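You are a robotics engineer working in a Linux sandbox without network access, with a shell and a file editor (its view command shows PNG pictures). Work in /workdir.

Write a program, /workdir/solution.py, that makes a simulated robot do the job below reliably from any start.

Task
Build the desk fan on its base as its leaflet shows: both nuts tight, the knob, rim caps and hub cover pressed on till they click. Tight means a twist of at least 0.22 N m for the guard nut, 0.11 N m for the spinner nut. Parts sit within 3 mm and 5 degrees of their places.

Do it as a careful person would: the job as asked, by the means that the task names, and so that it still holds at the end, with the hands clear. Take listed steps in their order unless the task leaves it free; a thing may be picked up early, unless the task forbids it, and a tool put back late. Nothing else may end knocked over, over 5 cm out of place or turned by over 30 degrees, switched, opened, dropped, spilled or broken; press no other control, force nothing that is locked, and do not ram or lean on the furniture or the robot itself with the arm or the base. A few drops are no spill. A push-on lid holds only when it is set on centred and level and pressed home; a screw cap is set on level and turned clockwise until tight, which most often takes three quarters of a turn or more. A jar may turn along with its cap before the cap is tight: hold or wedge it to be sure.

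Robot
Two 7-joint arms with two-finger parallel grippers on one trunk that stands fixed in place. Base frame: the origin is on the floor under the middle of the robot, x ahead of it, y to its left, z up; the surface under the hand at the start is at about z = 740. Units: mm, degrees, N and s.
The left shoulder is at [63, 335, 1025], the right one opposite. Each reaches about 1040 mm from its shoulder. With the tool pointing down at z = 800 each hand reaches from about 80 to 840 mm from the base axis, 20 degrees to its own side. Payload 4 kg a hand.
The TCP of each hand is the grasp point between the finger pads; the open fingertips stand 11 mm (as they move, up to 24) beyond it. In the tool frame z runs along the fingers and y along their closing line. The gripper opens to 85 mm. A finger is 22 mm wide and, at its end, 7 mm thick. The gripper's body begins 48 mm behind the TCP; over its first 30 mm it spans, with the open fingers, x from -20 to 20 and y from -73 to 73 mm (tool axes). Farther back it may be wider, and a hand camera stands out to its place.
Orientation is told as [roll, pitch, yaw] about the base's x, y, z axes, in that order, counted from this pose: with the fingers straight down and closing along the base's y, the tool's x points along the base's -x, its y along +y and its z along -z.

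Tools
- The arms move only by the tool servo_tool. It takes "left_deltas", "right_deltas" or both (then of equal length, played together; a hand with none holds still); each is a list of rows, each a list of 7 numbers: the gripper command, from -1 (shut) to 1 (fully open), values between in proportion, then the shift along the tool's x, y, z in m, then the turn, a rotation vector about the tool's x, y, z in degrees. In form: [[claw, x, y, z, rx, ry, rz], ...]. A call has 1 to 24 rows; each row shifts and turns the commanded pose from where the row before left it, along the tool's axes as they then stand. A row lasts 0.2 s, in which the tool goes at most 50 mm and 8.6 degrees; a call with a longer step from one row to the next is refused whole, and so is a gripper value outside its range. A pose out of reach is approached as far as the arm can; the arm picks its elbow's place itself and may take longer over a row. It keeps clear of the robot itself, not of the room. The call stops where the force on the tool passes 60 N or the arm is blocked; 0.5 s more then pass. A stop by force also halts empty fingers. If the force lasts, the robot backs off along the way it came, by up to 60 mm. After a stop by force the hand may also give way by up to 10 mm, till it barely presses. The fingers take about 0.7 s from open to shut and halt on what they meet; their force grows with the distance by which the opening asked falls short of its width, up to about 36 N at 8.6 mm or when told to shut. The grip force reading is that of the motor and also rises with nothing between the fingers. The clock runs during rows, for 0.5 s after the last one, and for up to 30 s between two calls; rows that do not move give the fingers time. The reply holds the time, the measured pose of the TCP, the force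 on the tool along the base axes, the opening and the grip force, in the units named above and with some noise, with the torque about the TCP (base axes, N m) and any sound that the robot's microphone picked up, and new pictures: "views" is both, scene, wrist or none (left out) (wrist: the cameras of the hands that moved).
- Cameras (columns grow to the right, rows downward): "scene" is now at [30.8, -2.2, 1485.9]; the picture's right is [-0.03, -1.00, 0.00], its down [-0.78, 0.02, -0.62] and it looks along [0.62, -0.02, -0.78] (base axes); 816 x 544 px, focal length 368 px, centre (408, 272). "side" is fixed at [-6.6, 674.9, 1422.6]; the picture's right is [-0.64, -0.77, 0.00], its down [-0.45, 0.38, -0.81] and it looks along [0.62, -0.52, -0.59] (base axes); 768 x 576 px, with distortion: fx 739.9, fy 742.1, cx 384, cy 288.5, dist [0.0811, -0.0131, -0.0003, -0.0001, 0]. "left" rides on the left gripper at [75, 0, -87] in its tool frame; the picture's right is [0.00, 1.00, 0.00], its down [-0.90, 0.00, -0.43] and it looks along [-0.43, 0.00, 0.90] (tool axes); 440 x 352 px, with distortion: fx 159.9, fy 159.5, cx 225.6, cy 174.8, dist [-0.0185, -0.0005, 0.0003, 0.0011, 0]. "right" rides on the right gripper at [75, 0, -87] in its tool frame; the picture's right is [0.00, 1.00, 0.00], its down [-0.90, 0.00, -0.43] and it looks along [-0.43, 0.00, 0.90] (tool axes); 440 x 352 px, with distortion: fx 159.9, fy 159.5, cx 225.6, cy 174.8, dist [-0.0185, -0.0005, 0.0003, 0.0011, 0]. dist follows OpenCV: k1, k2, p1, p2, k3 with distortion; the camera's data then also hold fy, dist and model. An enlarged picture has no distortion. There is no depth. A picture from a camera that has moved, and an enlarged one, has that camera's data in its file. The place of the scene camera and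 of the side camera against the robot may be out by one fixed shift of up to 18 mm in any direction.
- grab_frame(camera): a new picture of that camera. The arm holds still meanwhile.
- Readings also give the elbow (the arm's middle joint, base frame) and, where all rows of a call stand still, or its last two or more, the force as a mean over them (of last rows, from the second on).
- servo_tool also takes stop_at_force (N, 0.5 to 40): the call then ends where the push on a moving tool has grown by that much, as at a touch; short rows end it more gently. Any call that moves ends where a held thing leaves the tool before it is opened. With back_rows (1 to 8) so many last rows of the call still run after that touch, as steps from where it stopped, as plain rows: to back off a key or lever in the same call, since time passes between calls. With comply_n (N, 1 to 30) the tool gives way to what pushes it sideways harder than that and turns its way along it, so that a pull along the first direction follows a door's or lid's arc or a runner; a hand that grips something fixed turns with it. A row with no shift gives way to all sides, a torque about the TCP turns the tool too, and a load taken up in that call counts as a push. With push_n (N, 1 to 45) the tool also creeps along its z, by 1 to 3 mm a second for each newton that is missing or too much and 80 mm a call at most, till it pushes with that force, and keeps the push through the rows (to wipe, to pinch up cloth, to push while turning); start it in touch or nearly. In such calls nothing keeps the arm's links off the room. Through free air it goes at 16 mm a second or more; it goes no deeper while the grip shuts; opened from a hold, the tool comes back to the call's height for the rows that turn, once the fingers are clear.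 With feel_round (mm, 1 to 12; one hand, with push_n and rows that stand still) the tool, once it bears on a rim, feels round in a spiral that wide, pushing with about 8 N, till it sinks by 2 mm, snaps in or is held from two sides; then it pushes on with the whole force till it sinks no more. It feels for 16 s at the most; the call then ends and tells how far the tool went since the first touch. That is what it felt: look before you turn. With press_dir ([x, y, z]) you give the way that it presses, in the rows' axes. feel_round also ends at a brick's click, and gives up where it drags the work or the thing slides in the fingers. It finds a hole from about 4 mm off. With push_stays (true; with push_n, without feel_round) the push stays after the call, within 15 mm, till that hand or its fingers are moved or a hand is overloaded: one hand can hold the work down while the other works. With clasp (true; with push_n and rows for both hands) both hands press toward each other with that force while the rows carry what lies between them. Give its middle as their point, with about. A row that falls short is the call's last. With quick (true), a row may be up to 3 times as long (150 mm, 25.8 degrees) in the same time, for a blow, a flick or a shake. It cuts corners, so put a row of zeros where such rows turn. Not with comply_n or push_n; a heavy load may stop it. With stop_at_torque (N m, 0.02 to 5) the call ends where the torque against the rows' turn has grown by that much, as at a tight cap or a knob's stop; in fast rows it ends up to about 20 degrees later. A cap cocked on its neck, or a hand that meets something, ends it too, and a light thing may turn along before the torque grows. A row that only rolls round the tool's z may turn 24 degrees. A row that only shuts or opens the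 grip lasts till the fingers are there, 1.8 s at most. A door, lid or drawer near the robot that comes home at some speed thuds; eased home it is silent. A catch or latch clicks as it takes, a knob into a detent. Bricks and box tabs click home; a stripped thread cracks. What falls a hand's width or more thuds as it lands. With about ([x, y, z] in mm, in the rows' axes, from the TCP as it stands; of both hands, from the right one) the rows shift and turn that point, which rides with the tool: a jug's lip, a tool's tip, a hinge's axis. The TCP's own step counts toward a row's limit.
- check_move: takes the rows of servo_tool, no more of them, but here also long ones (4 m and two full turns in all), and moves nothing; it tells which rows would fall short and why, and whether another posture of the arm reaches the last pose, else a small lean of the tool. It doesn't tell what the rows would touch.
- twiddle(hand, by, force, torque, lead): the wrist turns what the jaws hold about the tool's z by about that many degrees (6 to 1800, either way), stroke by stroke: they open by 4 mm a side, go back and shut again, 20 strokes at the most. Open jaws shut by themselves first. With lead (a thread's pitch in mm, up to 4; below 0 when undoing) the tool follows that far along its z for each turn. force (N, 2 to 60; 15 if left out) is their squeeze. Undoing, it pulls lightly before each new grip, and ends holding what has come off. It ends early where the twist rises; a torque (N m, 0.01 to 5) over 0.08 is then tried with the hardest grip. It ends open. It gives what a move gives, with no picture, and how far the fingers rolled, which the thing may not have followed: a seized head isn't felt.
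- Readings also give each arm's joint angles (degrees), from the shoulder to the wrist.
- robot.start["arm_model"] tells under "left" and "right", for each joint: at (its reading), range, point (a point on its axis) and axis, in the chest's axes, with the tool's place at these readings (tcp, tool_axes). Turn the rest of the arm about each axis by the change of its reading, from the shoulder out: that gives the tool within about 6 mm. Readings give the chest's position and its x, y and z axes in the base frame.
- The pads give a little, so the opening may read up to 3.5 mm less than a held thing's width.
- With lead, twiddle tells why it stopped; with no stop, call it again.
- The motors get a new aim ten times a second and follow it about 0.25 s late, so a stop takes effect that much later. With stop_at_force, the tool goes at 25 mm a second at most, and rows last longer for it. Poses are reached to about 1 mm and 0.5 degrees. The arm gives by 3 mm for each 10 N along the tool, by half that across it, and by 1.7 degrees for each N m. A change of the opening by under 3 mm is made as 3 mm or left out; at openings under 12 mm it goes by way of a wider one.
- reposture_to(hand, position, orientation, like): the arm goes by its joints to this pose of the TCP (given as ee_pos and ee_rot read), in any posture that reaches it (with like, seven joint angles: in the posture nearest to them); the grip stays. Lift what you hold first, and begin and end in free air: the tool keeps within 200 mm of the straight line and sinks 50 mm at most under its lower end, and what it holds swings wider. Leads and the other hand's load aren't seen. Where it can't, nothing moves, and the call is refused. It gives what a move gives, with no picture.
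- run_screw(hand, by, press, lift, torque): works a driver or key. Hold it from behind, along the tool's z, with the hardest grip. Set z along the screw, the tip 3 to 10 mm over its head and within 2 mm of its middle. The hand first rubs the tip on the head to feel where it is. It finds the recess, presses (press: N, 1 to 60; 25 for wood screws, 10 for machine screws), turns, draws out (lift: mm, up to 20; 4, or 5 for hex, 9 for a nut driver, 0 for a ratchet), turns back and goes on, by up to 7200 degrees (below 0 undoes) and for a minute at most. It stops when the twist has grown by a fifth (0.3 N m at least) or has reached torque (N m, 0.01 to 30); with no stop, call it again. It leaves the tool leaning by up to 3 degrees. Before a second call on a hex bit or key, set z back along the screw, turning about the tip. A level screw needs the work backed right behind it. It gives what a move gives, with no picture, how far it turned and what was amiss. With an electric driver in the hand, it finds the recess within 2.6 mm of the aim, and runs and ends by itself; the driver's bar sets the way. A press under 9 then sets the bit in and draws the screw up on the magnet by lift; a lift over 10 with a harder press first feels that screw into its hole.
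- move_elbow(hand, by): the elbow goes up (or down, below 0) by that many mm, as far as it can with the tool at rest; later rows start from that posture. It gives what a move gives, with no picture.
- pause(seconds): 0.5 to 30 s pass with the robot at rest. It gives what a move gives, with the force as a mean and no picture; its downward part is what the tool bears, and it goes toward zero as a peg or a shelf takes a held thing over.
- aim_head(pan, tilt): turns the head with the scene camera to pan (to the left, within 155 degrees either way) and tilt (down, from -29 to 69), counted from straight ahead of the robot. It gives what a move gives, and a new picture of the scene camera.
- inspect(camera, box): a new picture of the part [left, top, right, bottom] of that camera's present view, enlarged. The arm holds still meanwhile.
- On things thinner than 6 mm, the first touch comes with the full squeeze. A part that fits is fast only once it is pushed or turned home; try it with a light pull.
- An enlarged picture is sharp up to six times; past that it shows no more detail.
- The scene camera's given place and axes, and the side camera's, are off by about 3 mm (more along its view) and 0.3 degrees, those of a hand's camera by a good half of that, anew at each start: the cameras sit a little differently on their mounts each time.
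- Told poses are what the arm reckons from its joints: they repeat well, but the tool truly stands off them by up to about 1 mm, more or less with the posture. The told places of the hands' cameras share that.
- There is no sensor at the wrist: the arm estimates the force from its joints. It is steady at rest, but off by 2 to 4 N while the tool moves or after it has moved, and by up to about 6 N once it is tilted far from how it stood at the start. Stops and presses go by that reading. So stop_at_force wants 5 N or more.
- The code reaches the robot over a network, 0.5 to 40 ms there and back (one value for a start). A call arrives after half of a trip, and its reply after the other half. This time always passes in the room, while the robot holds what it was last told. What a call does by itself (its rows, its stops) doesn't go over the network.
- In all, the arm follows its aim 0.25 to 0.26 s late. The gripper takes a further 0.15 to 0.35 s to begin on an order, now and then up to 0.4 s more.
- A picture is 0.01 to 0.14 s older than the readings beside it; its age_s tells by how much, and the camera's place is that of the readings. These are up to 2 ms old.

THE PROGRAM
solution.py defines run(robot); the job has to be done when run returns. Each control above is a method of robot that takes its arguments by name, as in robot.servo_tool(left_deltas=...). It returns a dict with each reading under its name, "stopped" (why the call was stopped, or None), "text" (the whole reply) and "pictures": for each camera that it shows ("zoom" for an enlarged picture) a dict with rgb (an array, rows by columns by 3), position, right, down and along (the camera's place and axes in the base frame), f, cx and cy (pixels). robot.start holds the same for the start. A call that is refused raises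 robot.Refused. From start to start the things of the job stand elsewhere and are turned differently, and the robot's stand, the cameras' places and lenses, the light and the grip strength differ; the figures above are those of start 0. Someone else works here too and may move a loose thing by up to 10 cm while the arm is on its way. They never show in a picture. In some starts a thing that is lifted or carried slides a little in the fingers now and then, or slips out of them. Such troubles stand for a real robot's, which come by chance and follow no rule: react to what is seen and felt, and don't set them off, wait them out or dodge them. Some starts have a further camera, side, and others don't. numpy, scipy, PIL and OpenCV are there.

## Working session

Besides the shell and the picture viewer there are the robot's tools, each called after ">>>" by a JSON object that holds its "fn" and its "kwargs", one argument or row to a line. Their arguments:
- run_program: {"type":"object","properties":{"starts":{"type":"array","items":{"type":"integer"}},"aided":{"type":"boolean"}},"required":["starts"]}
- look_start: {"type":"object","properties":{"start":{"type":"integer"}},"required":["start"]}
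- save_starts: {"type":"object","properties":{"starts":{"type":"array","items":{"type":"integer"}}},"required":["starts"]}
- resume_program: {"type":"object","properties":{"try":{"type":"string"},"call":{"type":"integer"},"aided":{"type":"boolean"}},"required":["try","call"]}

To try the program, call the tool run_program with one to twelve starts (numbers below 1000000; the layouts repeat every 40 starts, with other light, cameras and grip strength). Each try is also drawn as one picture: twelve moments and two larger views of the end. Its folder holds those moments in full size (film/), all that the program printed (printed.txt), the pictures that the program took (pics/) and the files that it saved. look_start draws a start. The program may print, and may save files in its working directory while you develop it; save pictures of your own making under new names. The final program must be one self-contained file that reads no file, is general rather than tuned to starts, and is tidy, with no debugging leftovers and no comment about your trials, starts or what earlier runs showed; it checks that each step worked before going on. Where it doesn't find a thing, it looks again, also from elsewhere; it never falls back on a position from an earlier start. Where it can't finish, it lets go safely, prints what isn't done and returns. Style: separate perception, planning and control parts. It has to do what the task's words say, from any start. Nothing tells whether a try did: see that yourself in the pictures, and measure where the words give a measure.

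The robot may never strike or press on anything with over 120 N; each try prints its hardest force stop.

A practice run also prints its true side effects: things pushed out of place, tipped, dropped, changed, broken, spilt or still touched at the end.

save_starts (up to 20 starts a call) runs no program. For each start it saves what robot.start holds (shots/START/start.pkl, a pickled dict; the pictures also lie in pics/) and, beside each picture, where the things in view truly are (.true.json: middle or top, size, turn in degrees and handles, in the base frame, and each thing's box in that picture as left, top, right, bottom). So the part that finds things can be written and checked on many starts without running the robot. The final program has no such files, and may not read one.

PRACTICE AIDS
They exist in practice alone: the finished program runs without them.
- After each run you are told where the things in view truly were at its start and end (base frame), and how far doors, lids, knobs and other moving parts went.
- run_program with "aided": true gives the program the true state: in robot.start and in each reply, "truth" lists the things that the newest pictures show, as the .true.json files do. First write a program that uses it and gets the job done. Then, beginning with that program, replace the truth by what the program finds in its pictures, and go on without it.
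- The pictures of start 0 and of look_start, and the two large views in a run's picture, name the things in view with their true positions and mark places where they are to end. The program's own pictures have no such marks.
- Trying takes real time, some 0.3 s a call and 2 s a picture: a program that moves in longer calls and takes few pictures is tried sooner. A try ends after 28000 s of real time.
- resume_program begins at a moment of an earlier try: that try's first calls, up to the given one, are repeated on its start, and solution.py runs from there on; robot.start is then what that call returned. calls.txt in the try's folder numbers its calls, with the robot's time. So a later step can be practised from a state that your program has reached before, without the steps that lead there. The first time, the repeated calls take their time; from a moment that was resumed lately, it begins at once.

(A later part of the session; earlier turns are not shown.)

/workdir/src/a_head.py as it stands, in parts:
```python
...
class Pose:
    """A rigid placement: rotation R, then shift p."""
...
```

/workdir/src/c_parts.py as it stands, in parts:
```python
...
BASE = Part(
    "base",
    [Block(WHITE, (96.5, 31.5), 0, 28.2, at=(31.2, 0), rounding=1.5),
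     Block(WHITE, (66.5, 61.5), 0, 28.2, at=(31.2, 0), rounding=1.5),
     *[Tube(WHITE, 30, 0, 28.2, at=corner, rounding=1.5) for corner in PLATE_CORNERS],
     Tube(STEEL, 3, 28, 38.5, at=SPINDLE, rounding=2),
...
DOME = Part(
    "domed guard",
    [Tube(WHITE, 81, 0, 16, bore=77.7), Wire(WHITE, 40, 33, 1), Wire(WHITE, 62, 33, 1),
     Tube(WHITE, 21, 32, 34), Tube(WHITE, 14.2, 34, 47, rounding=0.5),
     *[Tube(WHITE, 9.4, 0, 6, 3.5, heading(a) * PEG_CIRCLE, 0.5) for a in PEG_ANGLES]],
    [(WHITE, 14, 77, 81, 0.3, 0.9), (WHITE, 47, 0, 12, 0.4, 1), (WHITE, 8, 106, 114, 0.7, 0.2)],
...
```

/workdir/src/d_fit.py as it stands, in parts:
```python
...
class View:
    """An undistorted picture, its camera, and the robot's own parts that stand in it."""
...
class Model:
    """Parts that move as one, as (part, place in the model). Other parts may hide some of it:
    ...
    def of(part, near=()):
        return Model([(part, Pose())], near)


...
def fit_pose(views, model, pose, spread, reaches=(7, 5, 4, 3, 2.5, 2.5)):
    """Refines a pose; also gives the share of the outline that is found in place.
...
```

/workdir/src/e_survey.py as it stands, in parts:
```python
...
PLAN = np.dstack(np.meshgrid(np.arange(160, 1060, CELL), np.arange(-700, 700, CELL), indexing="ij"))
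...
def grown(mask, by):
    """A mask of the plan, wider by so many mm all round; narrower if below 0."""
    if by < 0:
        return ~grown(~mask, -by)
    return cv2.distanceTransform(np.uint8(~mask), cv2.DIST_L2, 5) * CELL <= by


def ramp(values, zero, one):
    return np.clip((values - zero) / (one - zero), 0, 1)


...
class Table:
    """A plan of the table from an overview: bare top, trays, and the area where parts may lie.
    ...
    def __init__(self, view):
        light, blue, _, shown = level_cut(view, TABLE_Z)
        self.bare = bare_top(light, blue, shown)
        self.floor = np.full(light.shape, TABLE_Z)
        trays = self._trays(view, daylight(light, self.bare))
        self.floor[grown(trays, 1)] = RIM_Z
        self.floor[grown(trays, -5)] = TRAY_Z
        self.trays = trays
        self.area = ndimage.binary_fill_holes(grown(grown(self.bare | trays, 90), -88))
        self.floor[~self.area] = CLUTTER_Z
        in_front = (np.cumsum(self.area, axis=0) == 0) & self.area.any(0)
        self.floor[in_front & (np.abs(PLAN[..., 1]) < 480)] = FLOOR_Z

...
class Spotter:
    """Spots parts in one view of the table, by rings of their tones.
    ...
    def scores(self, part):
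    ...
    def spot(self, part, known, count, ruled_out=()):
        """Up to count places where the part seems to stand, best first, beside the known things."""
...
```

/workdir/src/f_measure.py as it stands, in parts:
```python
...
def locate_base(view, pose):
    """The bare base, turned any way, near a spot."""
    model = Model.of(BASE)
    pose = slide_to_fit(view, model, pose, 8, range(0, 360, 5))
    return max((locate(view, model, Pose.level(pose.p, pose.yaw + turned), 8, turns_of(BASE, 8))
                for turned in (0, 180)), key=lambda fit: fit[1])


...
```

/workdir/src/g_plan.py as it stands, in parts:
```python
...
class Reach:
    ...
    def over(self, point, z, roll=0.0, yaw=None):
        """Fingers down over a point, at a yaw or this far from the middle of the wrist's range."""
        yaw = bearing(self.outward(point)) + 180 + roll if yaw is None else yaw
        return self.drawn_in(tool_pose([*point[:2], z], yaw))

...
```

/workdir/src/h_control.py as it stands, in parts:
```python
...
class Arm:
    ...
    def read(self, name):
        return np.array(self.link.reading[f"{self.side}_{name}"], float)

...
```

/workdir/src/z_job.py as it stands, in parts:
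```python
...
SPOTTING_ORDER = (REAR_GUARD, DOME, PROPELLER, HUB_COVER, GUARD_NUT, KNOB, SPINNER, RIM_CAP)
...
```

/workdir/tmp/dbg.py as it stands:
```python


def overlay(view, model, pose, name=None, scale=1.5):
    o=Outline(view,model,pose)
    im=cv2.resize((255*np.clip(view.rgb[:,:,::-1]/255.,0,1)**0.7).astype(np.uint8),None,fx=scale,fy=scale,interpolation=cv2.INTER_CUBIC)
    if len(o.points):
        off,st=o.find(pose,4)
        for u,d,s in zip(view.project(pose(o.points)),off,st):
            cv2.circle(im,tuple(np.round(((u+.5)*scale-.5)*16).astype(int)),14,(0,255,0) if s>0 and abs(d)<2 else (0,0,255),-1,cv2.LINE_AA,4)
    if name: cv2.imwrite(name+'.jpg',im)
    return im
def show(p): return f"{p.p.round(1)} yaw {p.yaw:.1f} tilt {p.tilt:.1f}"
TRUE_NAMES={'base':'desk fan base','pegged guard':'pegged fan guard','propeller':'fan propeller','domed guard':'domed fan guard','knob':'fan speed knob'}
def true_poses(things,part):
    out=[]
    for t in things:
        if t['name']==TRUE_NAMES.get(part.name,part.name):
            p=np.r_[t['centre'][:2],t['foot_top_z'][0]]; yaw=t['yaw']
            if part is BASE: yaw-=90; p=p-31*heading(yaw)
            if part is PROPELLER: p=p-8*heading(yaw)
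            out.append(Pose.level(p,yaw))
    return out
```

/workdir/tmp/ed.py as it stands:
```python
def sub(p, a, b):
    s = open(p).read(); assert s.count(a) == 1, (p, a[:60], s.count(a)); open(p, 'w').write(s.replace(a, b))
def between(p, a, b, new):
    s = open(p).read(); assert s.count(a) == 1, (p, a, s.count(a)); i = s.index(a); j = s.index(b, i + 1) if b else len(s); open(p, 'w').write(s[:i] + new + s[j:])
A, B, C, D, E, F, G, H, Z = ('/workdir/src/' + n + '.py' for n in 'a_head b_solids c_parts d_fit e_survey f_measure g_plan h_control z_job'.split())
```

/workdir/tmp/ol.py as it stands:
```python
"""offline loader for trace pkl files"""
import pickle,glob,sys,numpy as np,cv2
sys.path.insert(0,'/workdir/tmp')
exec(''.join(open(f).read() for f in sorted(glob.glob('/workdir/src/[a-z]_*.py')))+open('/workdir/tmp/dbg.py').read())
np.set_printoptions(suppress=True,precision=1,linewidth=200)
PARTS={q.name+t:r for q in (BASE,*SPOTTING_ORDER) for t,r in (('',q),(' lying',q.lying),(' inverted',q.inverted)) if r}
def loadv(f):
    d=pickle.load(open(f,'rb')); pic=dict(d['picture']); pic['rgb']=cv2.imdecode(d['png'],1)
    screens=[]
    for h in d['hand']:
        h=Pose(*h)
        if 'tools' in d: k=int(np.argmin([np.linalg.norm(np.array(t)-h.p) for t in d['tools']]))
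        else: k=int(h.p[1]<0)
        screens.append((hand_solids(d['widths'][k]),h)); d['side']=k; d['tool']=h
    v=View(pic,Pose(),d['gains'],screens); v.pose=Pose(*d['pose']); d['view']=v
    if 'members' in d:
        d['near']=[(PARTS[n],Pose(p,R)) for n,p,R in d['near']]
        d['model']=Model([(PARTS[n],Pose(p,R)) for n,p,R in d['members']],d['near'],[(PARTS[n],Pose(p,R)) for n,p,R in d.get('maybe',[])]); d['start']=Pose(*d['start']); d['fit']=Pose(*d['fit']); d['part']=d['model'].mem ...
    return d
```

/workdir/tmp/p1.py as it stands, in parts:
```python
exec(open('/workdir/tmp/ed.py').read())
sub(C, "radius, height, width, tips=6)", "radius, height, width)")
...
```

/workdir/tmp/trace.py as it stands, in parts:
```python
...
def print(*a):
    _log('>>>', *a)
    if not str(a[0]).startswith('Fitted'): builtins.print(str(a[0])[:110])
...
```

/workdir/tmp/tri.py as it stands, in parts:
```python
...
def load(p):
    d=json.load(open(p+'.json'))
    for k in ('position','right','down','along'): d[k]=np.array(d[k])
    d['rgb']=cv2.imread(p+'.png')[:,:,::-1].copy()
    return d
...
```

>>> {"fn": "run_program", "kwargs": {
  "starts": [78,118,100,101,103,105,107,109,112,115,116,119],
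  "aided": true
}}

```text
start 78: the program ran to its end; ended at 20 s after 10 calls; force stops 0; side effects: none; picture: runs/041_start78/film.png
truly, at the start (base frame, mm): desk fan base middle [624.0, -31.0, 818.0], turned -103.0 degrees; pegged fan guard middle [641.0, 185.0, 770.0], turned -90.0 degrees; fan propeller middle [549.0, -235.0, 757.0], turned -89.0 degrees; domed fan guard middle [650.0, -392.0, 767.0], turned 1.0 degrees; guard nut middle [696.0, 325.0, 750.0], turned -90.0 degrees; spinner nut middle [626.0, 325.0, 751.0], turned -90.0 degrees; rim cap middle [509.0, 270.0, 751.0], turned -90.0 degrees; rim cap middle [509.0, 220.0, 751.0], turned -90.0 degrees; rim cap middle [509.0, 170.0, 751.0], turned -90.0 degrees; rim cap middle [509.0, 120.0, 751.0], turned -90.0 degrees; hub cover middle [515.0, -346.0, 752.0], turned -15.0 degrees; fan speed knob middle [505.0, 414.0, 748.0], turned -111.0 degrees; fan nuts tray middle [611.0, 225.0, 745.0], turned -90.0 degrees; fan blade tray middle [606.0, -311.0, 745.0], turned -89.0 degrees
truly, at the end (base frame, mm): desk fan base middle [624.0, -31.0, 818.0], turned -103.0 degrees; pegged fan guard middle [641.0, 185.0, 770.0], turned -90.0 degrees; fan propeller middle [549.0, -235.0, 757.0], turned -89.0 degrees; domed fan guard middle [650.0, -392.0, 767.0], turned 1.0 degrees; guard nut middle [696.0, 325.0, 750.0], turned -90.0 degrees; spinner nut middle [626.0, 325.0, 751.0], turned -90.0 degrees; rim cap middle [509.0, 270.0, 751.0], turned -90.0 degrees; rim cap middle [509.0, 220.0, 751.0], turned -90.0 degrees; rim cap middle [509.0, 170.0, 751.0], turned -90.0 degrees; rim cap middle [509.0, 120.0, 751.0], turned -90.0 degrees; hub cover middle [515.0,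 -346.0, 752.0], turned -15.0 degrees; fan speed knob middle [505.0, 414.0, 748.0], turned -111.0 degrees; stock card middle [90.0, -667.0, 851.0], turned -176.0 degrees; fan blade tray middle [606.0, -311.0, 745.0], turned -89.0 degrees

start 118: the program ran to its end; ended at 15 s after 8 calls; force stops 0; side effects: none; picture: runs/041_start118/film.png
truly, at the start (base frame, mm): desk fan base middle [624.0, -31.0, 818.0], turned -103.0 degrees; pegged fan guard middle [641.0, 185.0, 770.0], turned -90.0 degrees; fan propeller middle [549.0, -235.0, 757.0], turned -89.0 degrees; domed fan guard middle [650.0, -392.0, 767.0], turned 1.0 degrees; guard nut middle [696.0, 325.0, 750.0], turned -90.0 degrees; spinner nut middle [626.0, 325.0, 751.0], turned -90.0 degrees; rim cap middle [509.0, 270.0, 751.0], turned -90.0 degrees; rim cap middle [509.0, 220.0, 751.0], turned -90.0 degrees; rim cap middle [509.0, 170.0, 751.0], turned -90.0 degrees; rim cap middle [509.0, 120.0, 751.0], turned -90.0 degrees; hub cover middle [515.0, -346.0, 752.0], turned -15.0 degrees; fan speed knob middle [505.0, 414.0, 748.0], turned -111.0 degrees; fan blade tray middle [606.0, -311.0, 745.0], turned -89.0 degrees; fan nuts tray middle [611.0, 225.0, 745.0], turned -90.0 degrees; desk fan leaflet middle [882.0, -326.0, 873.0], turned -92.0 degrees
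truly, at the end (base frame, mm): desk fan base middle [624.0, -31.0, 818.0], turned -103.0 degrees; pegged fan guard middle [641.0, 185.0, 770.0], turned -90.0 degrees; fan propeller middle [549.0, -235.0, 757.0], turned -89.0 degrees; domed fan guard middle [650.0, -392.0, 767.0], turned 1.0 degrees; guard nut middle [696.0, 325.0, 750.0], turned -90.0 degrees; spinner nut middle [626.0, 325.0, 751.0], turned -90.0 degrees; rim cap middle [509.0, 270.0, 751.0], turned -90.0 degrees; rim cap middle [509.0, 220.0, 751.0], turned -90.0 degrees; rim cap middle [509.0, 170.0, 751.0], turned -90.0 degrees; rim cap middle [509.0, 120.0, 751.0], turned -90.0 degrees; hub cover middle [515.0, -346.0, 752.0], turned -15.0 degrees; fan speed knob middle [505.0, 414.0, 748.0], turned -111.0 degrees; stock card middle [90.0, -667.0, 851.0], turned -176.0 degrees; fan blade tray middle [606.0, -311.0, 745.0], turned -89.0 degrees

start 100: the program ran to its end; ended at 20 s after 10 calls; force stops 0; side effects: none; picture: runs/041_start100/film.png
truly, at the start (base frame, mm): desk fan base middle [660.0, -67.0, 818.0], turned 86.0 degrees; pegged fan guard middle [668.0, 140.0, 770.0], turned -87.0 degrees; fan propeller middle [489.0, -353.0, 755.0], turned 158.0 degrees; domed fan guard middle [674.0, -453.0, 767.0], turned -168.0 degrees; guard nut middle [715.0, 283.0, 750.0], turned -87.0 degrees; spinner nut middle [645.0, 279.0, 751.0], turned -87.0 degrees; rim cap middle [531.0, 218.0, 751.0], turned -87.0 degrees; rim cap middle [534.0, 168.0, 751.0], turned -87.0 degrees; rim cap middle [537.0, 118.0, 751.0], turned -87.0 degrees; rim cap middle [539.0, 68.0, 751.0], turned -87.0 degrees; hub cover middle [677.0, -306.0, 752.0], turned -171.0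 degrees; fan speed knob middle [533.0, 403.0, 748.0], turned -164.0 degrees; fan blade tray middle [658.0, -397.0, 745.0], turned -94.0 degrees; fan nuts tray middle [636.0, 178.0, 745.0], turned -87.0 degrees
truly, at the end (base frame, mm): desk fan base middle [660.0, -67.0, 818.0], turned 86.0 degrees; pegged fan guard middle [668.0, 140.0, 770.0], turned -87.0 degrees; fan propeller middle [489.0, -353.0, 755.0], turned 158.0 degrees; domed fan guard middle [674.0, -453.0, 767.0], turned -168.0 degrees; guard nut middle [715.0, 283.0, 750.0], turned -87.0 degrees; spinner nut middle [645.0, 279.0, 751.0], turned -87.0 degrees; rim cap middle [531.0, 218.0, 751.0], turned -87.0 degrees; rim cap middle [534.0, 168.0, 751.0], turned -87.0 degrees; rim cap middle [537.0, 118.0, 751.0], turned -87.0 degrees; rim cap middle [539.0, 68.0, 751.0], turned -87.0 degrees; hub cover middle [677.0, -306.0, 752.0], turned -171.0 degrees; fan speed knob middle [533.0, 403.0, 748.0], turned -164.0 degrees; stock card middle [140.0, -717.0, 851.0], turned -176.0 degrees; fan blade tray middle [658.0, -397.0, 745.0], turned -94.0 degrees

start 101: the program ran to its end; ended at 18 s after 9 calls; force stops 0; side effects: none; picture: runs/041_start101/film.png
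truly, at the start (base frame, mm): desk fan base middle [667.0, 20.0, 818.0], turned -105.0 degrees; pegged fan guard middle [669.0, 284.0, 770.0], turned -85.0 degrees; fan propeller middle [594.0, -198.0, 757.0], turned -87.0 degrees; domed fan guard middle [699.0, -342.0, 767.0], turned -87.0 degrees; guard nut middle [710.0, 429.0, 750.0], turned -85.0 degrees; spinner nut middle [640.0, 422.0, 751.0], turned -85.0 degrees; rim cap middle [529.0, 356.0, 751.0], turned -85.0 degrees; rim cap middle [534.0, 307.0, 751.0], turned -85.0 degrees; rim cap middle [539.0, 257.0, 751.0], turned -85.0 degrees; rim cap middle [544.0, 207.0, 751.0], turned -85.0 degrees; hub cover middle [566.0, -328.0, 752.0], turned 50.0 degrees; fan speed knob middle [555.0, 438.0, 752.0], turned -150.0 degrees; fan blade tray middle [653.0, -272.0, 745.0], turned -87.0 degrees; fan nuts tray middle [635.0, 321.0, 745.0], turned -85.0 degrees
truly, at the end (base frame, mm): desk fan base middle [667.0, 20.0, 818.0], turned -105.0 degrees; pegged fan guard middle [669.0, 284.0, 770.0], turned -85.0 degrees; fan propeller middle [594.0, -198.0, 757.0], turned -87.0 degrees; domed fan guard middle [699.0, -342.0, 767.0], turned -87.0 degrees; guard nut middle [710.0, 429.0, 750.0], turned -85.0 degrees; spinner nut middle [640.0, 422.0, 751.0], turned -85.0 degrees; rim cap middle [529.0, 356.0, 751.0], turned -85.0 degrees; rim cap middle [534.0, 307.0, 751.0], turned -85.0 degrees; rim cap middle [539.0, 257.0, 751.0], turned -85.0 degrees; rim cap middle [544.0, 207.0, 751.0], turned -85.0 degrees; hub cover middle [566.0, -328.0, 752.0], turned 50.0 degrees; fan speed knob middle [555.0, 438.0, 752.0], turned -150.0 degrees; stock card middle [140.0, -617.0, 851.0], turned -176.0 degrees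; fan nuts tray middle [635.0, 321.0, 745.0], turned -85.0 degrees

start 103: the program ran to its end; ended at 15 s after 8 calls; force stops 0; side effects: none; picture: runs/041_start103/film.png
truly, at the start (base frame, mm): desk fan base middle [611.0, -31.0, 818.0], turned 81.0 degrees; pegged fan guard middle [614.0, 193.0, 770.0], turned -89.0 degrees; fan propeller middle [570.0, -234.0, 757.0], turned 75.0 degrees; domed fan guard middle [644.0, -411.0, 767.0], turned -91.0 degrees; guard nut middle [666.0, 335.0, 750.0], turned -89.0 degrees; spinner nut middle [596.0, 333.0, 751.0], turned -89.0 degrees; rim cap middle [480.0, 276.0, 751.0], turned -89.0 degrees; rim cap middle [482.0, 226.0, 751.0], turned -89.0 degrees; rim cap middle [483.0, 176.0, 751.0], turned -89.0 degrees; rim cap middle [484.0, 126.0, 751.0], turned -89.0 degrees; hub cover middle [518.0, -404.0, 752.0], turned 102.0 degrees; fan speed knob middle [463.0, 434.0, 748.0], turned -61.0 degrees; fan blade tray middle [603.0, -338.0, 745.0], turned -91.0 degrees; fan nuts tray middle [583.0, 233.0, 745.0], turned -89.0 degrees
truly, at the end (base frame, mm): desk fan base middle [611.0, -31.0, 818.0], turned 81.0 degrees; pegged fan guard middle [614.0, 193.0, 770.0], turned -89.0 degrees; fan propeller middle [570.0, -234.0, 757.0], turned 75.0 degrees; domed fan guard middle [644.0, -411.0, 767.0], turned -91.0 degrees; guard nut middle [666.0, 335.0, 750.0], turned -89.0 degrees; spinner nut middle [596.0, 333.0, 751.0], turned -89.0 degrees; rim cap middle [480.0, 276.0, 751.0], turned -89.0 degrees; rim cap middle [482.0, 226.0, 751.0], turned -89.0 degrees; rim cap middle [483.0, 176.0, 751.0], turned -89.0 degrees; rim cap middle [484.0, 126.0, 751.0], turned -89.0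 degrees; hub cover middle [518.0, -404.0, 752.0], turned 102.0 degrees; fan speed knob middle [463.0, 434.0, 748.0], turned -61.0 degrees; fan blade tray middle [603.0, -338.0, 745.0], turned -91.0 degrees; stock card middle [90.0, -667.0, 851.0], turned -176.0 degrees

start 105: the program ran to its end; ended at 24 s after 10 calls; force stops 0; side effects: none; picture: runs/041_start105/film.png
truly, at the start (base frame, mm): desk fan base middle [572.0, 44.0, 818.0], turned -89.0 degrees; pegged fan guard middle [608.0, 278.0, 770.0], turned -85.0 degrees; fan propeller middle [532.0, -195.0, 757.0], turned -85.0 degrees; domed fan guard middle [642.0, -335.0, 767.0], turned -85.0 degrees; guard nut middle [651.0, 422.0, 750.0], turned -85.0 degrees; spinner nut middle [581.0, 416.0, 751.0], turned -85.0 degrees; rim cap middle [469.0, 352.0, 751.0], turned -85.0 degrees; rim cap middle [473.0, 302.0, 751.0], turned -85.0 degrees; rim cap middle [477.0, 252.0, 751.0], turned -85.0 degrees; rim cap middle [481.0, 202.0, 751.0], turned -85.0 degrees; hub cover middle [506.0, -420.0, 752.0], turned -120.0 degrees; fan speed knob middle [471.0, 425.0, 752.0], turned 19.0 degrees; fan blade tray middle [593.0, -267.0, 745.0], turned -85.0 degrees; fan nuts tray middle [574.0, 315.0, 745.0], turned -85.0 degrees; desk fan leaflet middle [874.0, -286.0, 873.0], turned -91.0 degrees
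truly, at the end (base frame, mm): desk fan base middle [572.0, 44.0, 818.0], turned -89.0 degrees; pegged fan guard middle [608.0, 278.0, 770.0], turned -85.0 degrees; fan propeller middle [532.0, -195.0, 757.0], turned -85.0 degrees; domed fan guard middle [642.0, -335.0, 767.0], turned -85.0 degrees; guard nut middle [651.0, 422.0, 750.0], turned -85.0 degrees; spinner nut middle [581.0, 416.0, 751.0], turned -85.0 degrees; rim cap middle [469.0, 352.0, 751.0], turned -85.0 degrees; rim cap middle [473.0, 302.0, 751.0], turned -85.0 degrees; rim cap middle [477.0, 252.0, 751.0], turned -85.0 degrees; rim cap middle [481.0, 202.0, 751.0], turned -85.0 degrees; hub cover middle [506.0, -420.0, 752.0], turned -120.0 degrees; fan speed knob middle [471.0, 425.0, 752.0], turned 19.0 degrees; stock card middle [90.0, -617.0, 851.0], turned -176.0 degrees; fan nuts tray middle [574.0, 315.0, 745.0], turned -85.0 degrees

start 107: the program ran to its end; ended at 20 s after 10 calls; force stops 0; side effects: none; picture: runs/041_start107/film.png
truly, at the start (base frame, mm): desk fan base middle [685.0, -79.0, 818.0], turned -98.0 degrees; pegged fan guard middle [711.0, 131.0, 770.0], turned -88.0 degrees; fan propeller middle [658.0, -295.0, 757.0], turned -92.0 degrees; domed fan guard middle [751.0, -447.0, 767.0], turned -92.0 degrees; guard nut middle [762.0, 272.0, 750.0], turned -88.0 degrees; spinner nut middle [692.0, 270.0, 751.0], turned -88.0 degrees; rim cap middle [577.0, 212.0, 751.0], turned -88.0 degrees; rim cap middle [578.0, 162.0, 751.0], turned -88.0 degrees; rim cap middle [579.0, 112.0, 751.0], turned -88.0 degrees; rim cap middle [581.0, 62.0, 751.0], turned -88.0 degrees; hub cover middle [591.0, -424.0, 752.0], turned -41.0 degrees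; fan speed knob middle [633.0, 376.0, 748.0], turned 63.0 degrees; fan nuts tray middle [680.0, 170.0, 745.0], turned -88.0 degrees; fan blade tray middle [711.0, -374.0, 745.0], turned -92.0 degrees
truly, at the end (base frame, mm): desk fan base middle [685.0, -79.0, 818.0], turned -98.0 degrees; pegged fan guard middle [711.0, 131.0, 770.0], turned -88.0 degrees; fan propeller middle [658.0, -295.0, 757.0], turned -92.0 degrees; domed fan guard middle [751.0, -447.0, 767.0], turned -92.0 degrees; guard nut middle [762.0, 272.0, 750.0], turned -88.0 degrees; spinner nut middle [692.0, 270.0, 751.0], turned -88.0 degrees; rim cap middle [577.0, 212.0, 751.0], turned -88.0 degrees; rim cap middle [578.0, 162.0, 751.0], turned -88.0 degrees; rim cap middle [579.0, 112.0, 751.0], turned -88.0 degrees; rim cap middle [581.0, 62.0, 751.0], turned -88.0 degrees; hub cover middle [591.0, -424.0, 752.0], turned -41.0 degrees; fan speed knob middle [633.0, 376.0, 748.0], turned 63.0 degrees; stock card middle [190.0, -717.0, 851.0], turned -176.0 degrees

start 109: the program ran to its end; ended at 15 s after 8 calls; force stops 0; side effects: none; picture: runs/041_start109/film.png
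truly, at the start (base frame, mm): desk fan base middle [741.0, -26.0, 818.0], turned -91.0 degrees; pegged fan guard middle [725.0, 177.0, 770.0], turned -90.0 degrees; fan propeller middle [521.0, -214.0, 756.0], turned -73.0 degrees; domed fan guard middle [733.0, -402.0, 767.0], turned -89.0 degrees; guard nut middle [780.0, 317.0, 750.0], turned -90.0 degrees; spinner nut middle [710.0, 317.0, 751.0], turned -90.0 degrees; rim cap middle [593.0, 262.0, 751.0], turned -90.0 degrees; rim cap middle [593.0, 212.0, 751.0], turned -90.0 degrees; rim cap middle [593.0, 162.0, 751.0], turned -90.0 degrees; rim cap middle [593.0, 112.0, 751.0], turned -90.0 degrees; hub cover middle [767.0, -214.0, 752.0], turned 14.0 degrees; fan speed knob middle [576.0, 413.0, 748.0], turned 15.0 degrees; fan nuts tray middle [695.0, 217.0, 745.0], turned -90.0 degrees
truly, at the end (base frame, mm): desk fan base middle [741.0, -26.0, 818.0], turned -91.0 degrees; pegged fan guard middle [725.0, 177.0, 770.0], turned -90.0 degrees; fan propeller middle [521.0, -214.0, 756.0], turned -73.0 degrees; domed fan guard middle [733.0, -402.0, 767.0], turned -89.0 degrees; guard nut middle [780.0, 317.0, 750.0], turned -90.0 degrees; spinner nut middle [710.0, 317.0, 751.0], turned -90.0 degrees; rim cap middle [593.0, 262.0, 751.0], turned -90.0 degrees; rim cap middle [593.0, 212.0, 751.0], turned -90.0 degrees; rim cap middle [593.0, 162.0, 751.0], turned -90.0 degrees; rim cap middle [593.0, 112.0, 751.0], turned -90.0 degrees; hub cover middle [767.0, -214.0, 752.0], turned 14.0 degrees; fan speed knob middle [576.0, 413.0, 748.0], turned 15.0 degrees; stock card middle [190.0, -667.0, 851.0], turned -176.0 degrees

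start 112: the program ran to its end; ended at 15 s after 8 calls; force stops 0; side effects: none; picture: runs/041_start112/film.png
truly, at the start (base frame, mm): desk fan base middle [634.0, 66.0, 818.0], turned 95.0 degrees; pegged fan guard middle [611.0, 280.0, 770.0], turned -89.0 degrees; fan propeller middle [550.0, -170.0, 757.0], turned -92.0 degrees; domed fan guard middle [643.0, -322.0, 767.0], turned -92.0 degrees; guard nut middle [663.0, 421.0, 750.0], turned -89.0 degrees; spinner nut middle [593.0, 419.0, 751.0], turned -89.0 degrees; rim cap middle [477.0, 362.0, 751.0], turned -89.0 degrees; rim cap middle [478.0, 312.0, 751.0], turned -89.0 degrees; rim cap middle [480.0, 262.0, 751.0], turned -89.0 degrees; rim cap middle [481.0, 212.0, 751.0], turned -89.0 degrees; hub cover middle [493.0, -371.0, 752.0], turned 162.0 degrees; fan speed knob middle [499.0, 418.0, 752.0], turned 128.0 degrees; fan nuts tray middle [580.0, 319.0, 745.0], turned -89.0 degrees; fan blade tray middle [602.0, -249.0, 745.0], turned -92.0 degrees
truly, at the end (base frame, mm): desk fan base middle [634.0, 66.0, 818.0], turned 95.0 degrees; pegged fan guard middle [611.0, 280.0, 770.0], turned -89.0 degrees; fan propeller middle [550.0, -170.0, 757.0], turned -92.0 degrees; domed fan guard middle [643.0, -322.0, 767.0], turned -92.0 degrees; guard nut middle [663.0, 421.0, 750.0], turned -89.0 degrees; spinner nut middle [593.0, 419.0, 751.0], turned -89.0 degrees; rim cap middle [477.0, 362.0, 751.0], turned -89.0 degrees; rim cap middle [478.0, 312.0, 751.0], turned -89.0 degrees; rim cap middle [480.0, 262.0, 751.0], turned -89.0 degrees; rim cap middle [481.0, 212.0, 751.0], turned -89.0 degrees; hub cover middle [493.0, -371.0, 752.0], turned 162.0 degrees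; fan speed knob middle [499.0, 418.0, 752.0], turned 128.0 degrees; stock card middle [90.0, -567.0, 851.0], turned -176.0 degrees; fan nuts tray middle [580.0, 319.0, 745.0], turned -89.0 degrees

start 115: the program ran to its end; ended at 15 s after 8 calls; force stops 0; side effects: none; picture: runs/041_start115/film.png
truly, at the start (base frame, mm): desk fan base middle [695.0, 17.0, 818.0], turned -88.0 degrees; pegged fan guard middle [703.0, 224.0, 770.0], turned -92.0 degrees; fan propeller middle [552.0, -184.0, 757.0], turned 48.0 degrees; domed fan guard middle [741.0, -362.0, 767.0], turned -94.0 degrees; guard nut middle [762.0, 362.0, 750.0], turned -92.0 degrees; spinner nut middle [692.0, 364.0, 751.0], turned -92.0 degrees; rim cap middle [574.0, 312.0, 751.0], turned -92.0 degrees; rim cap middle [572.0, 262.0, 751.0], turned -92.0 degrees; rim cap middle [571.0, 212.0, 751.0], turned -92.0 degrees; rim cap middle [569.0, 162.0, 751.0], turned -92.0 degrees; hub cover middle [811.0, -192.0, 752.0], turned -102.0 degrees; fan speed knob middle [647.0, 471.0, 748.0], turned -129.0 degrees; fan nuts tray middle [674.0, 264.0, 745.0], turned -92.0 degrees; fan blade tray middle [704.0, -287.0, 745.0], turned -94.0 degrees
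truly, at the end (base frame, mm): desk fan base middle [695.0, 17.0, 818.0], turned -88.0 degrees; pegged fan guard middle [703.0, 224.0, 770.0], turned -92.0 degrees; fan propeller middle [552.0, -184.0, 757.0], turned 48.0 degrees; domed fan guard middle [741.0, -362.0, 767.0], turned -94.0 degrees; guard nut middle [762.0, 362.0, 750.0], turned -92.0 degrees; spinner nut middle [692.0, 364.0, 751.0], turned -92.0 degrees; rim cap middle [574.0, 312.0, 751.0], turned -92.0 degrees; rim cap middle [572.0, 262.0, 751.0], turned -92.0 degrees; rim cap middle [571.0, 212.0, 751.0], turned -92.0 degrees; rim cap middle [569.0, 162.0, 751.0], turned -92.0 degrees; hub cover middle [811.0, -192.0, 752.0], turned -102.0 degrees; fan speed knob middle [647.0, 471.0, 748.0], turned -129.0 degrees; stock card middle [190.0, -617.0, 851.0], turned -176.0 degrees

start 116: the program ran to its end; ended at 15 s after 8 calls; force stops 0; side effects: none; picture: runs/041_start116/film.png
truly, at the start (base frame, mm): desk fan base middle [641.0, 66.0, 818.0], turned -95.0 degrees; pegged fan guard middle [641.0, 285.0, 770.0], turned -90.0 degrees; fan propeller middle [535.0, -165.0, 757.0], turned -87.0 degrees; domed fan guard middle [641.0, -309.0, 767.0], turned -87.0 degrees; guard nut middle [696.0, 425.0, 750.0], turned -90.0 degrees; spinner nut middle [626.0, 425.0, 751.0], turned -90.0 degrees; rim cap middle [509.0, 370.0, 751.0], turned -90.0 degrees; rim cap middle [509.0, 320.0, 751.0], turned -90.0 degrees; rim cap middle [509.0, 270.0, 751.0], turned -90.0 degrees; rim cap middle [509.0, 220.0, 751.0], turned -90.0 degrees; hub cover middle [482.0, -361.0, 752.0], turned -9.0 degrees; fan speed knob middle [476.0, 538.0, 748.0], turned -134.0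 degrees; fan blade tray middle [594.0, -239.0, 745.0], turned -87.0 degrees; fan nuts tray middle [611.0, 325.0, 745.0], turned -90.0 degrees
truly, at the end (base frame, mm): desk fan base middle [641.0, 66.0, 818.0], turned -95.0 degrees; pegged fan guard middle [641.0, 285.0, 770.0], turned -90.0 degrees; fan propeller middle [535.0, -165.0, 757.0], turned -87.0 degrees; domed fan guard middle [641.0, -309.0, 767.0], turned -87.0 degrees; guard nut middle [696.0, 425.0, 750.0], turned -90.0 degrees; spinner nut middle [626.0, 425.0, 751.0], turned -90.0 degrees; rim cap middle [509.0, 370.0, 751.0], turned -90.0 degrees; rim cap middle [509.0, 320.0, 751.0], turned -90.0 degrees; rim cap middle [509.0, 270.0, 751.0], turned -90.0 degrees; rim cap middle [509.0, 220.0, 751.0], turned -90.0 degrees; hub cover middle [482.0, -361.0, 752.0], turned -9.0 degrees; fan speed knob middle [476.0, 538.0, 748.0], turned -134.0 degrees; stock card middle [90.0, -567.0, 851.0], turned -176.0 degrees; fan nuts tray middle [611.0, 325.0, 745.0], turned -90.0 degrees

start 119: the program ran to its end; ended at 15 s after 8 calls; force stops 0; side effects: none; picture: runs/041_start119/film.png
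truly, at the start (base frame, mm): desk fan base middle [603.0, -101.0, 818.0], turned -93.0 degrees; pegged fan guard middle [608.0, 140.0, 770.0], turned -94.0 degrees; fan propeller middle [546.0, -301.0, 757.0], turned -93.0 degrees; domed fan guard middle [636.0, -456.0, 767.0], turned -93.0 degrees; guard nut middle [673.0, 276.0, 750.0], turned -94.0 degrees; spinner nut middle [603.0, 281.0, 751.0], turned -94.0 degrees; rim cap middle [483.0, 234.0, 751.0], turned -94.0 degrees; rim cap middle [479.0, 185.0, 751.0], turned -94.0 degrees; rim cap middle [476.0, 135.0, 751.0], turned -94.0 degrees; rim cap middle [472.0, 85.0, 751.0], turned -94.0 degrees; hub cover middle [712.0, -265.0, 752.0], turned 163.0 degrees; fan speed knob middle [515.0, 314.0, 752.0], turned -59.0 degrees; fan blade tray middle [597.0, -381.0, 745.0], turned -93.0 degrees; fan nuts tray middle [581.0, 182.0, 745.0], turned -94.0 degrees
truly, at the end (base frame, mm): desk fan base middle [603.0, -101.0, 818.0], turned -93.0 degrees; pegged fan guard middle [608.0, 140.0, 770.0], turned -94.0 degrees; fan propeller middle [546.0, -301.0, 757.0], turned -93.0 degrees; domed fan guard middle [636.0, -456.0, 767.0], turned -93.0 degrees; guard nut middle [673.0, 276.0, 750.0], turned -94.0 degrees; spinner nut middle [603.0, 281.0, 751.0], turned -94.0 degrees; rim cap middle [483.0, 234.0, 751.0], turned -94.0 degrees; rim cap middle [479.0, 185.0, 751.0], turned -94.0 degrees; rim cap middle [476.0, 135.0, 751.0], turned -94.0 degrees; rim cap middle [472.0, 85.0, 751.0], turned -94.0 degrees; hub cover middle [712.0, -265.0, 752.0], turned 163.0 degrees; fan speed knob middle [515.0, 314.0, 752.0], turned -59.0 degrees; fan blade tray middle [597.0, -381.0, 745.0], turned -93.0 degrees
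```

```bash
cd /workdir; cat > tmp/s41.py <<'E'
exec(open('/workdir/tmp/ol.py').read())
ims=[]
for d in sorted(glob.glob('runs/041_start*')):
  for k,o in enumerate(pickle.load(open(d+'/over.pkl','rb'))):
    v=View(o['picture'],Pose(),o['gains']); T=Table(v); sp=Spotter(v,T)
    line=f"{d[9:]:9s}{k} mean {o['picture']['rgb'].mean():.0f} bare {T.bare.sum()*4e-6:.2f} area {T.area.sum()*4e-6:.2f} trays {T.trays.sum()*4e-6:.3f} |"
    for part in (BASE,*SPOTTING_ORDER):
        sc=sp.scores(part); vals=[]
        for t in true_poses(o['truth'],part):
            m=np.linalg.norm(PLAN-t.p[:2],axis=2)<25; vals.append(sc[m].max())
        line+=f" {part.name[:5]} {min(vals) if vals else -1:.2f}"
    print(line)
    if k==0: ims.append(np.dstack([T.area*120,T.bare*120,T.trays*200]).astype(np.uint8)[::-2,::-2])
cv2.imwrite('tmp/v78.png',np.vstack([np.hstack(ims[i:i+4]) for i in (0,4,8)]))
E
python3 tmp/s41.py
```

```text
start100 0 mean 78 bare 0.55 area 0.82 trays 0.184 | base 1.00 pegge 1.19 domed 0.95 prope 1.02 hub c 1.14 guard 1.07 knob 1.15 spinn 1.14 rim c 1.16
start100 1 mean 77 bare 0.54 area 0.82 trays 0.183 | base 0.96 pegge 1.21 domed 1.01 prope 1.02 hub c 1.13 guard 1.07 knob 1.15 spinn 1.14 rim c 1.16
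start101 0 mean 93 bare 0.57 area 0.93 trays 0.182 | base 1.17 pegge 1.21 domed 1.03 prope 1.08 hub c 1.14 guard 1.08 knob 1.14 spinn 1.14 rim c 1.16
start101 1 mean 90 bare 0.57 area 0.93 trays 0.182 | base 1.12 pegge 1.21 domed 1.00 prope 1.07 hub c 1.14 guard 1.08 knob 1.14 spinn 1.14 rim c 1.16
start103 0 mean 94 bare 0.58 area 0.98 trays 0.187 | base 0.95 pegge 1.20 domed 0.26 prope 1.08 hub c 1.13 guard 1.07 knob 1.15 spinn 1.14 rim c 1.16
start103 1 mean 93 bare 0.57 area 0.99 trays 0.187 | base 0.94 pegge 1.20 domed 0.38 prope 1.07 hub c 1.14 guard 1.07 knob 1.15 spinn 1.14 rim c 1.16
start105 0 mean 91 bare 0.58 area 1.00 trays 0.187 | base 0.98 pegge 1.20 domed 0.98 prope 1.11 hub c 1.13 guard 1.07 knob 1.14 spinn 1.14 rim c 1.16
start105 1 mean 91 bare 0.58 area 1.00 trays 0.187 | base 0.96 pegge 1.20 domed 0.88 prope 1.09 hub c 1.13 guard 1.07 knob 1.14 spinn 1.14 rim c 1.16
start107 0 mean 82 bare 0.55 area 0.81 trays 0.188 | base 1.12 pegge 1.21 domed 0.87 prope 1.15 hub c 1.13 guard 1.07 knob 1.15 spinn 1.14 rim c 1.16
start107 1 mean 80 bare 0.54 area 0.81 trays 0.188 | base 1.14 pegge 1.20 domed 0.96 prope 1.14 hub c 1.13 guard 1.07 knob 1.15 spinn 1.14 rim c 1.16
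start109 0 mean 94 bare 0.56 area 0.84 trays 0.187 | base 0.95 pegge 1.19 domed 0.70 prope 0.90 hub c 1.14 guard 1.08 knob 1.15 spinn 1.14 rim c 1.16
start109 1 mean 92 bare 0.56 area 0.84 trays 0.188 | base 1.01 pegge 1.19 domed 0.65 prope 0.93 hub c 1.14 guard 1.08 knob 1.16 spinn 1.14 rim c 1.16
start112 0 mean 88 bare 0.57 area 0.90 trays 0.189 | base 0.96 pegge 1.20 domed 0.72 prope 1.11 hub c 1.13 guard 1.07 knob 1.14 spinn 1.14 rim c 1.16
start112 1 mean 85 bare 0.57 area 0.90 trays 0.188 | base 0.97 pegge 1.20 domed 0.63 prope 1.10 hub c 1.13 guard 1.07 knob 1.14 spinn 1.14 rim c 1.16
start115 0 mean 95 bare 0.56 area 0.92 trays 0.188 | base 1.24 pegge 1.20 domed 0.96 prope 0.88 hub c 1.13 guard 1.07 knob 1.15 spinn 1.14 rim c 1.16
start115 1 mean 93 bare 0.56 area 0.92 trays 0.188 | base 1.19 pegge 1.20 domed 0.83 prope 0.92 hub c 1.13 guard 1.07 knob 1.15 spinn 1.14 rim c 1.16
start116 0 mean 96 bare 0.56 area 0.89 trays 0.186 | base 1.29 pegge 1.21 domed 0.76 prope 1.10 hub c 1.13 guard 1.07 knob 1.15 spinn 1.14 rim c 1.16
start116 1 mean 93 bare 0.57 area 0.90 trays 0.188 | base 1.25 pegge 1.20 domed 0.79 prope 1.09 hub c 1.14 guard 1.07 knob 1.15 spinn 1.14 rim c 1.16
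start118 0 mean 79 bare 0.56 area 0.92 trays 0.181 | base 1.20 pegge 1.20 domed 1.07 prope 1.08 hub c 1.14 guard 1.07 knob 1.15 spinn 1.14 rim c 1.16
start118 1 mean 81 bare 0.55 area 0.89 trays 0.180 | base 1.20 pegge 1.20 domed 1.18 prope 1.07 hub c 1.14 guard 1.07 knob 1.15 spinn 1.14 rim c 1.16
start119 0 mean 79 bare 0.55 area 0.89 trays 0.186 | base 1.08 pegge 1.19 domed 0.79 prope 1.09 hub c 1.13 guard 1.07 knob 1.14 spinn 1.14 rim c 1.17
start119 1 mean 78 bare 0.55 area 0.89 trays 0.186 | base 1.14 pegge 1.20 domed 0.76 prope 1.09 hub c 1.14 guard 1.07 knob 1.14 spinn 1.14 rim c 1.16
start78  0 mean 78 bare 0.56 area 0.89 trays 0.184 | base 0.00 pegge 1.20 domed 0.81 prope 1.06 hub c 1.14 guard 1.07 knob 1.15 spinn 1.14 rim c 1.16
start78  1 mean 77 bare 0.55 area 0.87 trays 0.184 | base 0.00 pegge 1.20 domed 0.71 prope 1.05 hub c 1.14 guard 1.07 knob 1.16 spinn 1.14 rim c 1.16
```

View /workdir/tmp/v78.png

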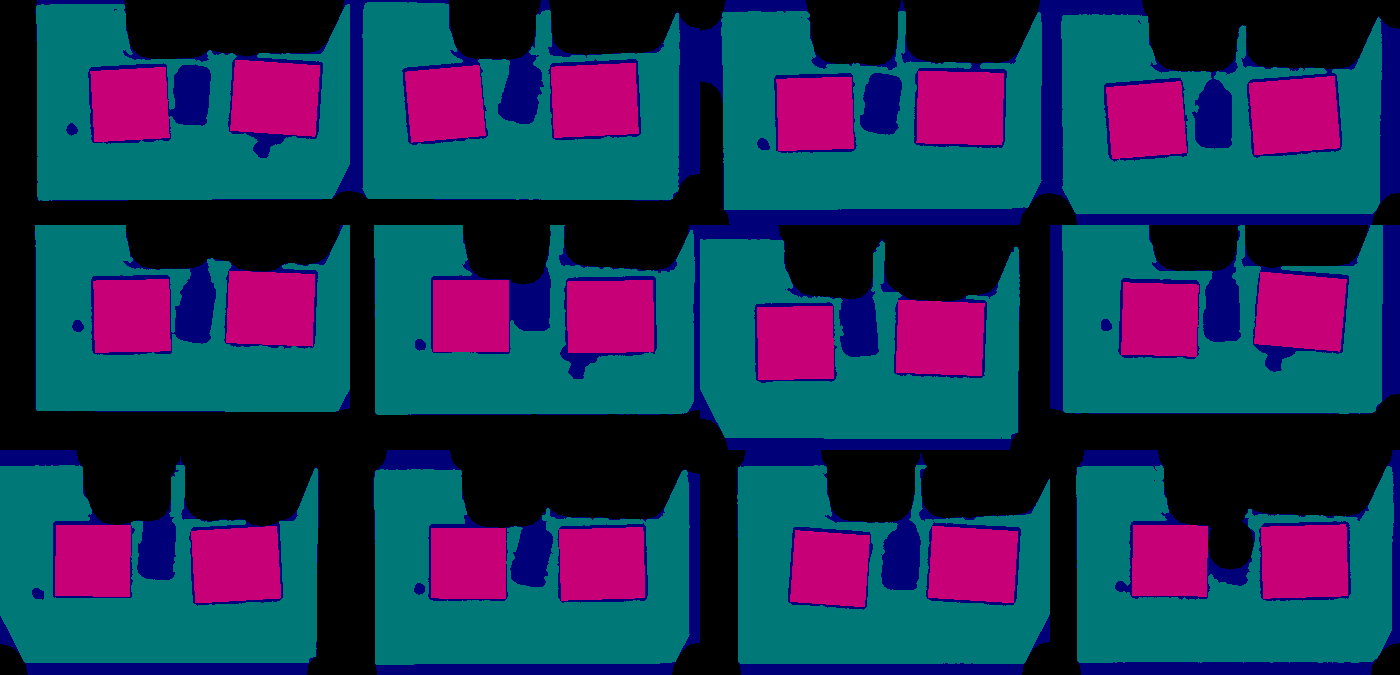

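```bash
cd /workdir; python3 - <<'E'
exec(open('/workdir/tmp/ed.py').read())
sub(E, '''        self.area = ndimage.binary_fill_holes(grown(grown(self.bare | trays, 90), -88))
''', '''        closed = grown(grown(np.pad(self.bare | hull(trays), 50), 90), -88)[50:-50, 50:-50]
        self.area = ndimage.binary_fill_holes(closed)
''')
sub(E, '''def ramp(values''', '''def hull(mask):
    """A mask of the plan with all that lies between its cells."""
    filled = np.uint8(mask)
    if mask.any():
        cv2.fillConvexPoly(filled, cv2.convexHull(cv2.findNonZero(filled)), 1)
    return filled > 0


def ramp(values''')
E
cat > tmp/s42.py <<'E'
exec(open('/workdir/tmp/ol.py').read())
ims=[]
for d in sorted(glob.glob('runs/041_start*')):
    o=pickle.load(open(d+'/over.pkl','rb'))[0]
    v=View(o['picture'],Pose(),o['gains']); T=Table(v); sp=Spotter(v,T)
    s=sp.spot(BASE,[],2); fan,sup=locate_base(v,s[0]); fh,_=fit_pose([v],Model.of(BASE),fan,(30,30,30,.3,.3,4)); tb=true_poses(o['truth'],BASE)[0]
    m=Pose((tb.p-fh.p)@v.told.R); v=View(o['picture'],m,o['gains']); T=Table(v); sp=Spotter(v,T)
    t=true_poses(o['truth'],DOME)[0]; sc=sp.scores(DOME); sc[np.linalg.norm(PLAN-t.p[:2],axis=2)>25]=0; c=PLAN[np.unravel_index(sc.argmax(),sc.shape)]
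    line=f"{d[9:]:9s} n{len(s)} s{sup:.2f} {tb.p-fh.p} dome {sc.max():.2f}"
    for tone,z,i,oo,w,b in DOME.marks:
        tt=sp.tone(tone,z); dd=np.linalg.norm(PLAN-c,axis=2); mm=(dd>=i)&(dd<=oo); l,bl,gr,_=sp.cuts[z]
        line+=f" | {tt[mm].mean():.2f} L{np.percentile((l-sp.daylight)[mm],[25,50,75]).round(2).tolist()}"
    print(line); ims.append(np.dstack([T.area*120,T.bare*120,T.trays*200]).astype(np.uint8)[::-2,::-2])
cv2.imwrite('tmp/v78.png',np.vstack([np.hstack(ims[i:i+4]) for i in (0,4,8)]))
E
python3 tmp/s42.py | sed 's/\(0\.[0-9][0-9]\)[0-9]*/\1/g'; grep -n "hull\b" src/*.py
```

```text
start100  n1 s0.83 [-4.3  1.2 -4.9] dome 1.01 | 0.81 L[0.09, 0.2, 0.31] | 1.00 L[0.57, 0.59, 0.6] | 0.00 L[-0.53, -0.41, -0.32]
start101  n1 s0.86 [-4.6  6.4 -5.3] dome 1.08 | 0.85 L[0.11, 0.2, 0.28] | 1.00 L[0.56, 0.57, 0.58] | 0.00 L[-0.48, -0.33, -0.03]
start103  n1 s0.81 [-16.8  -1.9  -8.8] dome 0.82 | 0.72 L[0.05, 0.16, 0.27] | 1.00 L[0.57, 0.58, 0.59] | 0.00 L[-0.51, -0.37, -0.02]
start105  n1 s0.86 [  3.3   7.5 -11.5] dome 1.20 | 0.92 L[0.15, 0.22, 0.28] | 1.00 L[0.54, 0.55, 0.56] | 0.01 L[-0.48, -0.38, -0.04]
start107  n1 s0.84 [ -3.9   3.5 -13.7] dome 1.02 | 0.81 L[0.09, 0.19, 0.27] | 1.00 L[0.53, 0.57, 0.58] | 0.00 L[-0.47, -0.35, -0.02]
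start109  n1 s0.87 [  4.1   6.4 -10.1] dome 0.98 | 0.79 L[0.09, 0.19, 0.26] | 1.00 L[0.58, 0.59, 0.6] | 0.00 L[-0.44, -0.36, 0.01]
start112  n1 s0.88 [  0.    7.7 -10.6] dome 0.99 | 0.80 L[0.09, 0.19, 0.28] | 1.00 L[0.55, 0.56, 0.56] | 0.00 L[-0.49, -0.42, -0.08]
start115  n1 s0.89 [  0.4   8.5 -11.2] dome 1.17 | 0.89 L[0.14, 0.21, 0.3] | 1.00 L[0.57, 0.59, 0.59] | 0.01 L[-0.44, -0.33, -0.0]
start116  n1 s0.90 [ -0.3   1.1 -10.3] dome 1.06 | 0.83 L[0.11, 0.19, 0.27] | 1.00 L[0.53, 0.54, 0.54] | 0.00 L[-0.48, -0.37, -0.14]
start118  n1 s0.85 [ 1.8 -0.5 -0.7] dome 1.13 | 0.87 L[0.13, 0.22, 0.3] | 1.00 L[0.58, 0.59, 0.59] | 0.00 L[-0.45, -0.29, -0.02]
start119  n1 s0.91 [-0.1  6.  -8.6] dome 1.03 | 0.82 L[0.1, 0.18, 0.27] | 1.00 L[0.55, 0.56, 0.57] | 0.00 L[-0.47, -0.32, 0.02]
start78   n1 s0.85 [-3.3  7.2 -4.8] dome 0.91 | 0.76 L[0.06, 0.19, 0.26] | 1.00 L[0.56, 0.57, 0.58] | 0.00 L[-0.46, -0.3, -0.01]
src/e_survey.py:30:def hull(mask):
src/e_survey.py:117:        closed = grown(grown(np.pad(self.bare | hull(trays), 50), 90), -88)[50:-50, 50:-50]
src/g_plan.py:109:def hand_hull(width, margin):
src/g_plan.py:129:        hull = hand_hull(width, margin)
src/g_plan.py:130:        points = np.array([tool(hull) for tool in tools])
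src/g_plan.py:360:    hull = hand_hull(0, 0).reshape(-1, 3)
src/g_plan.py:362:        off = tool(hull) - work
```

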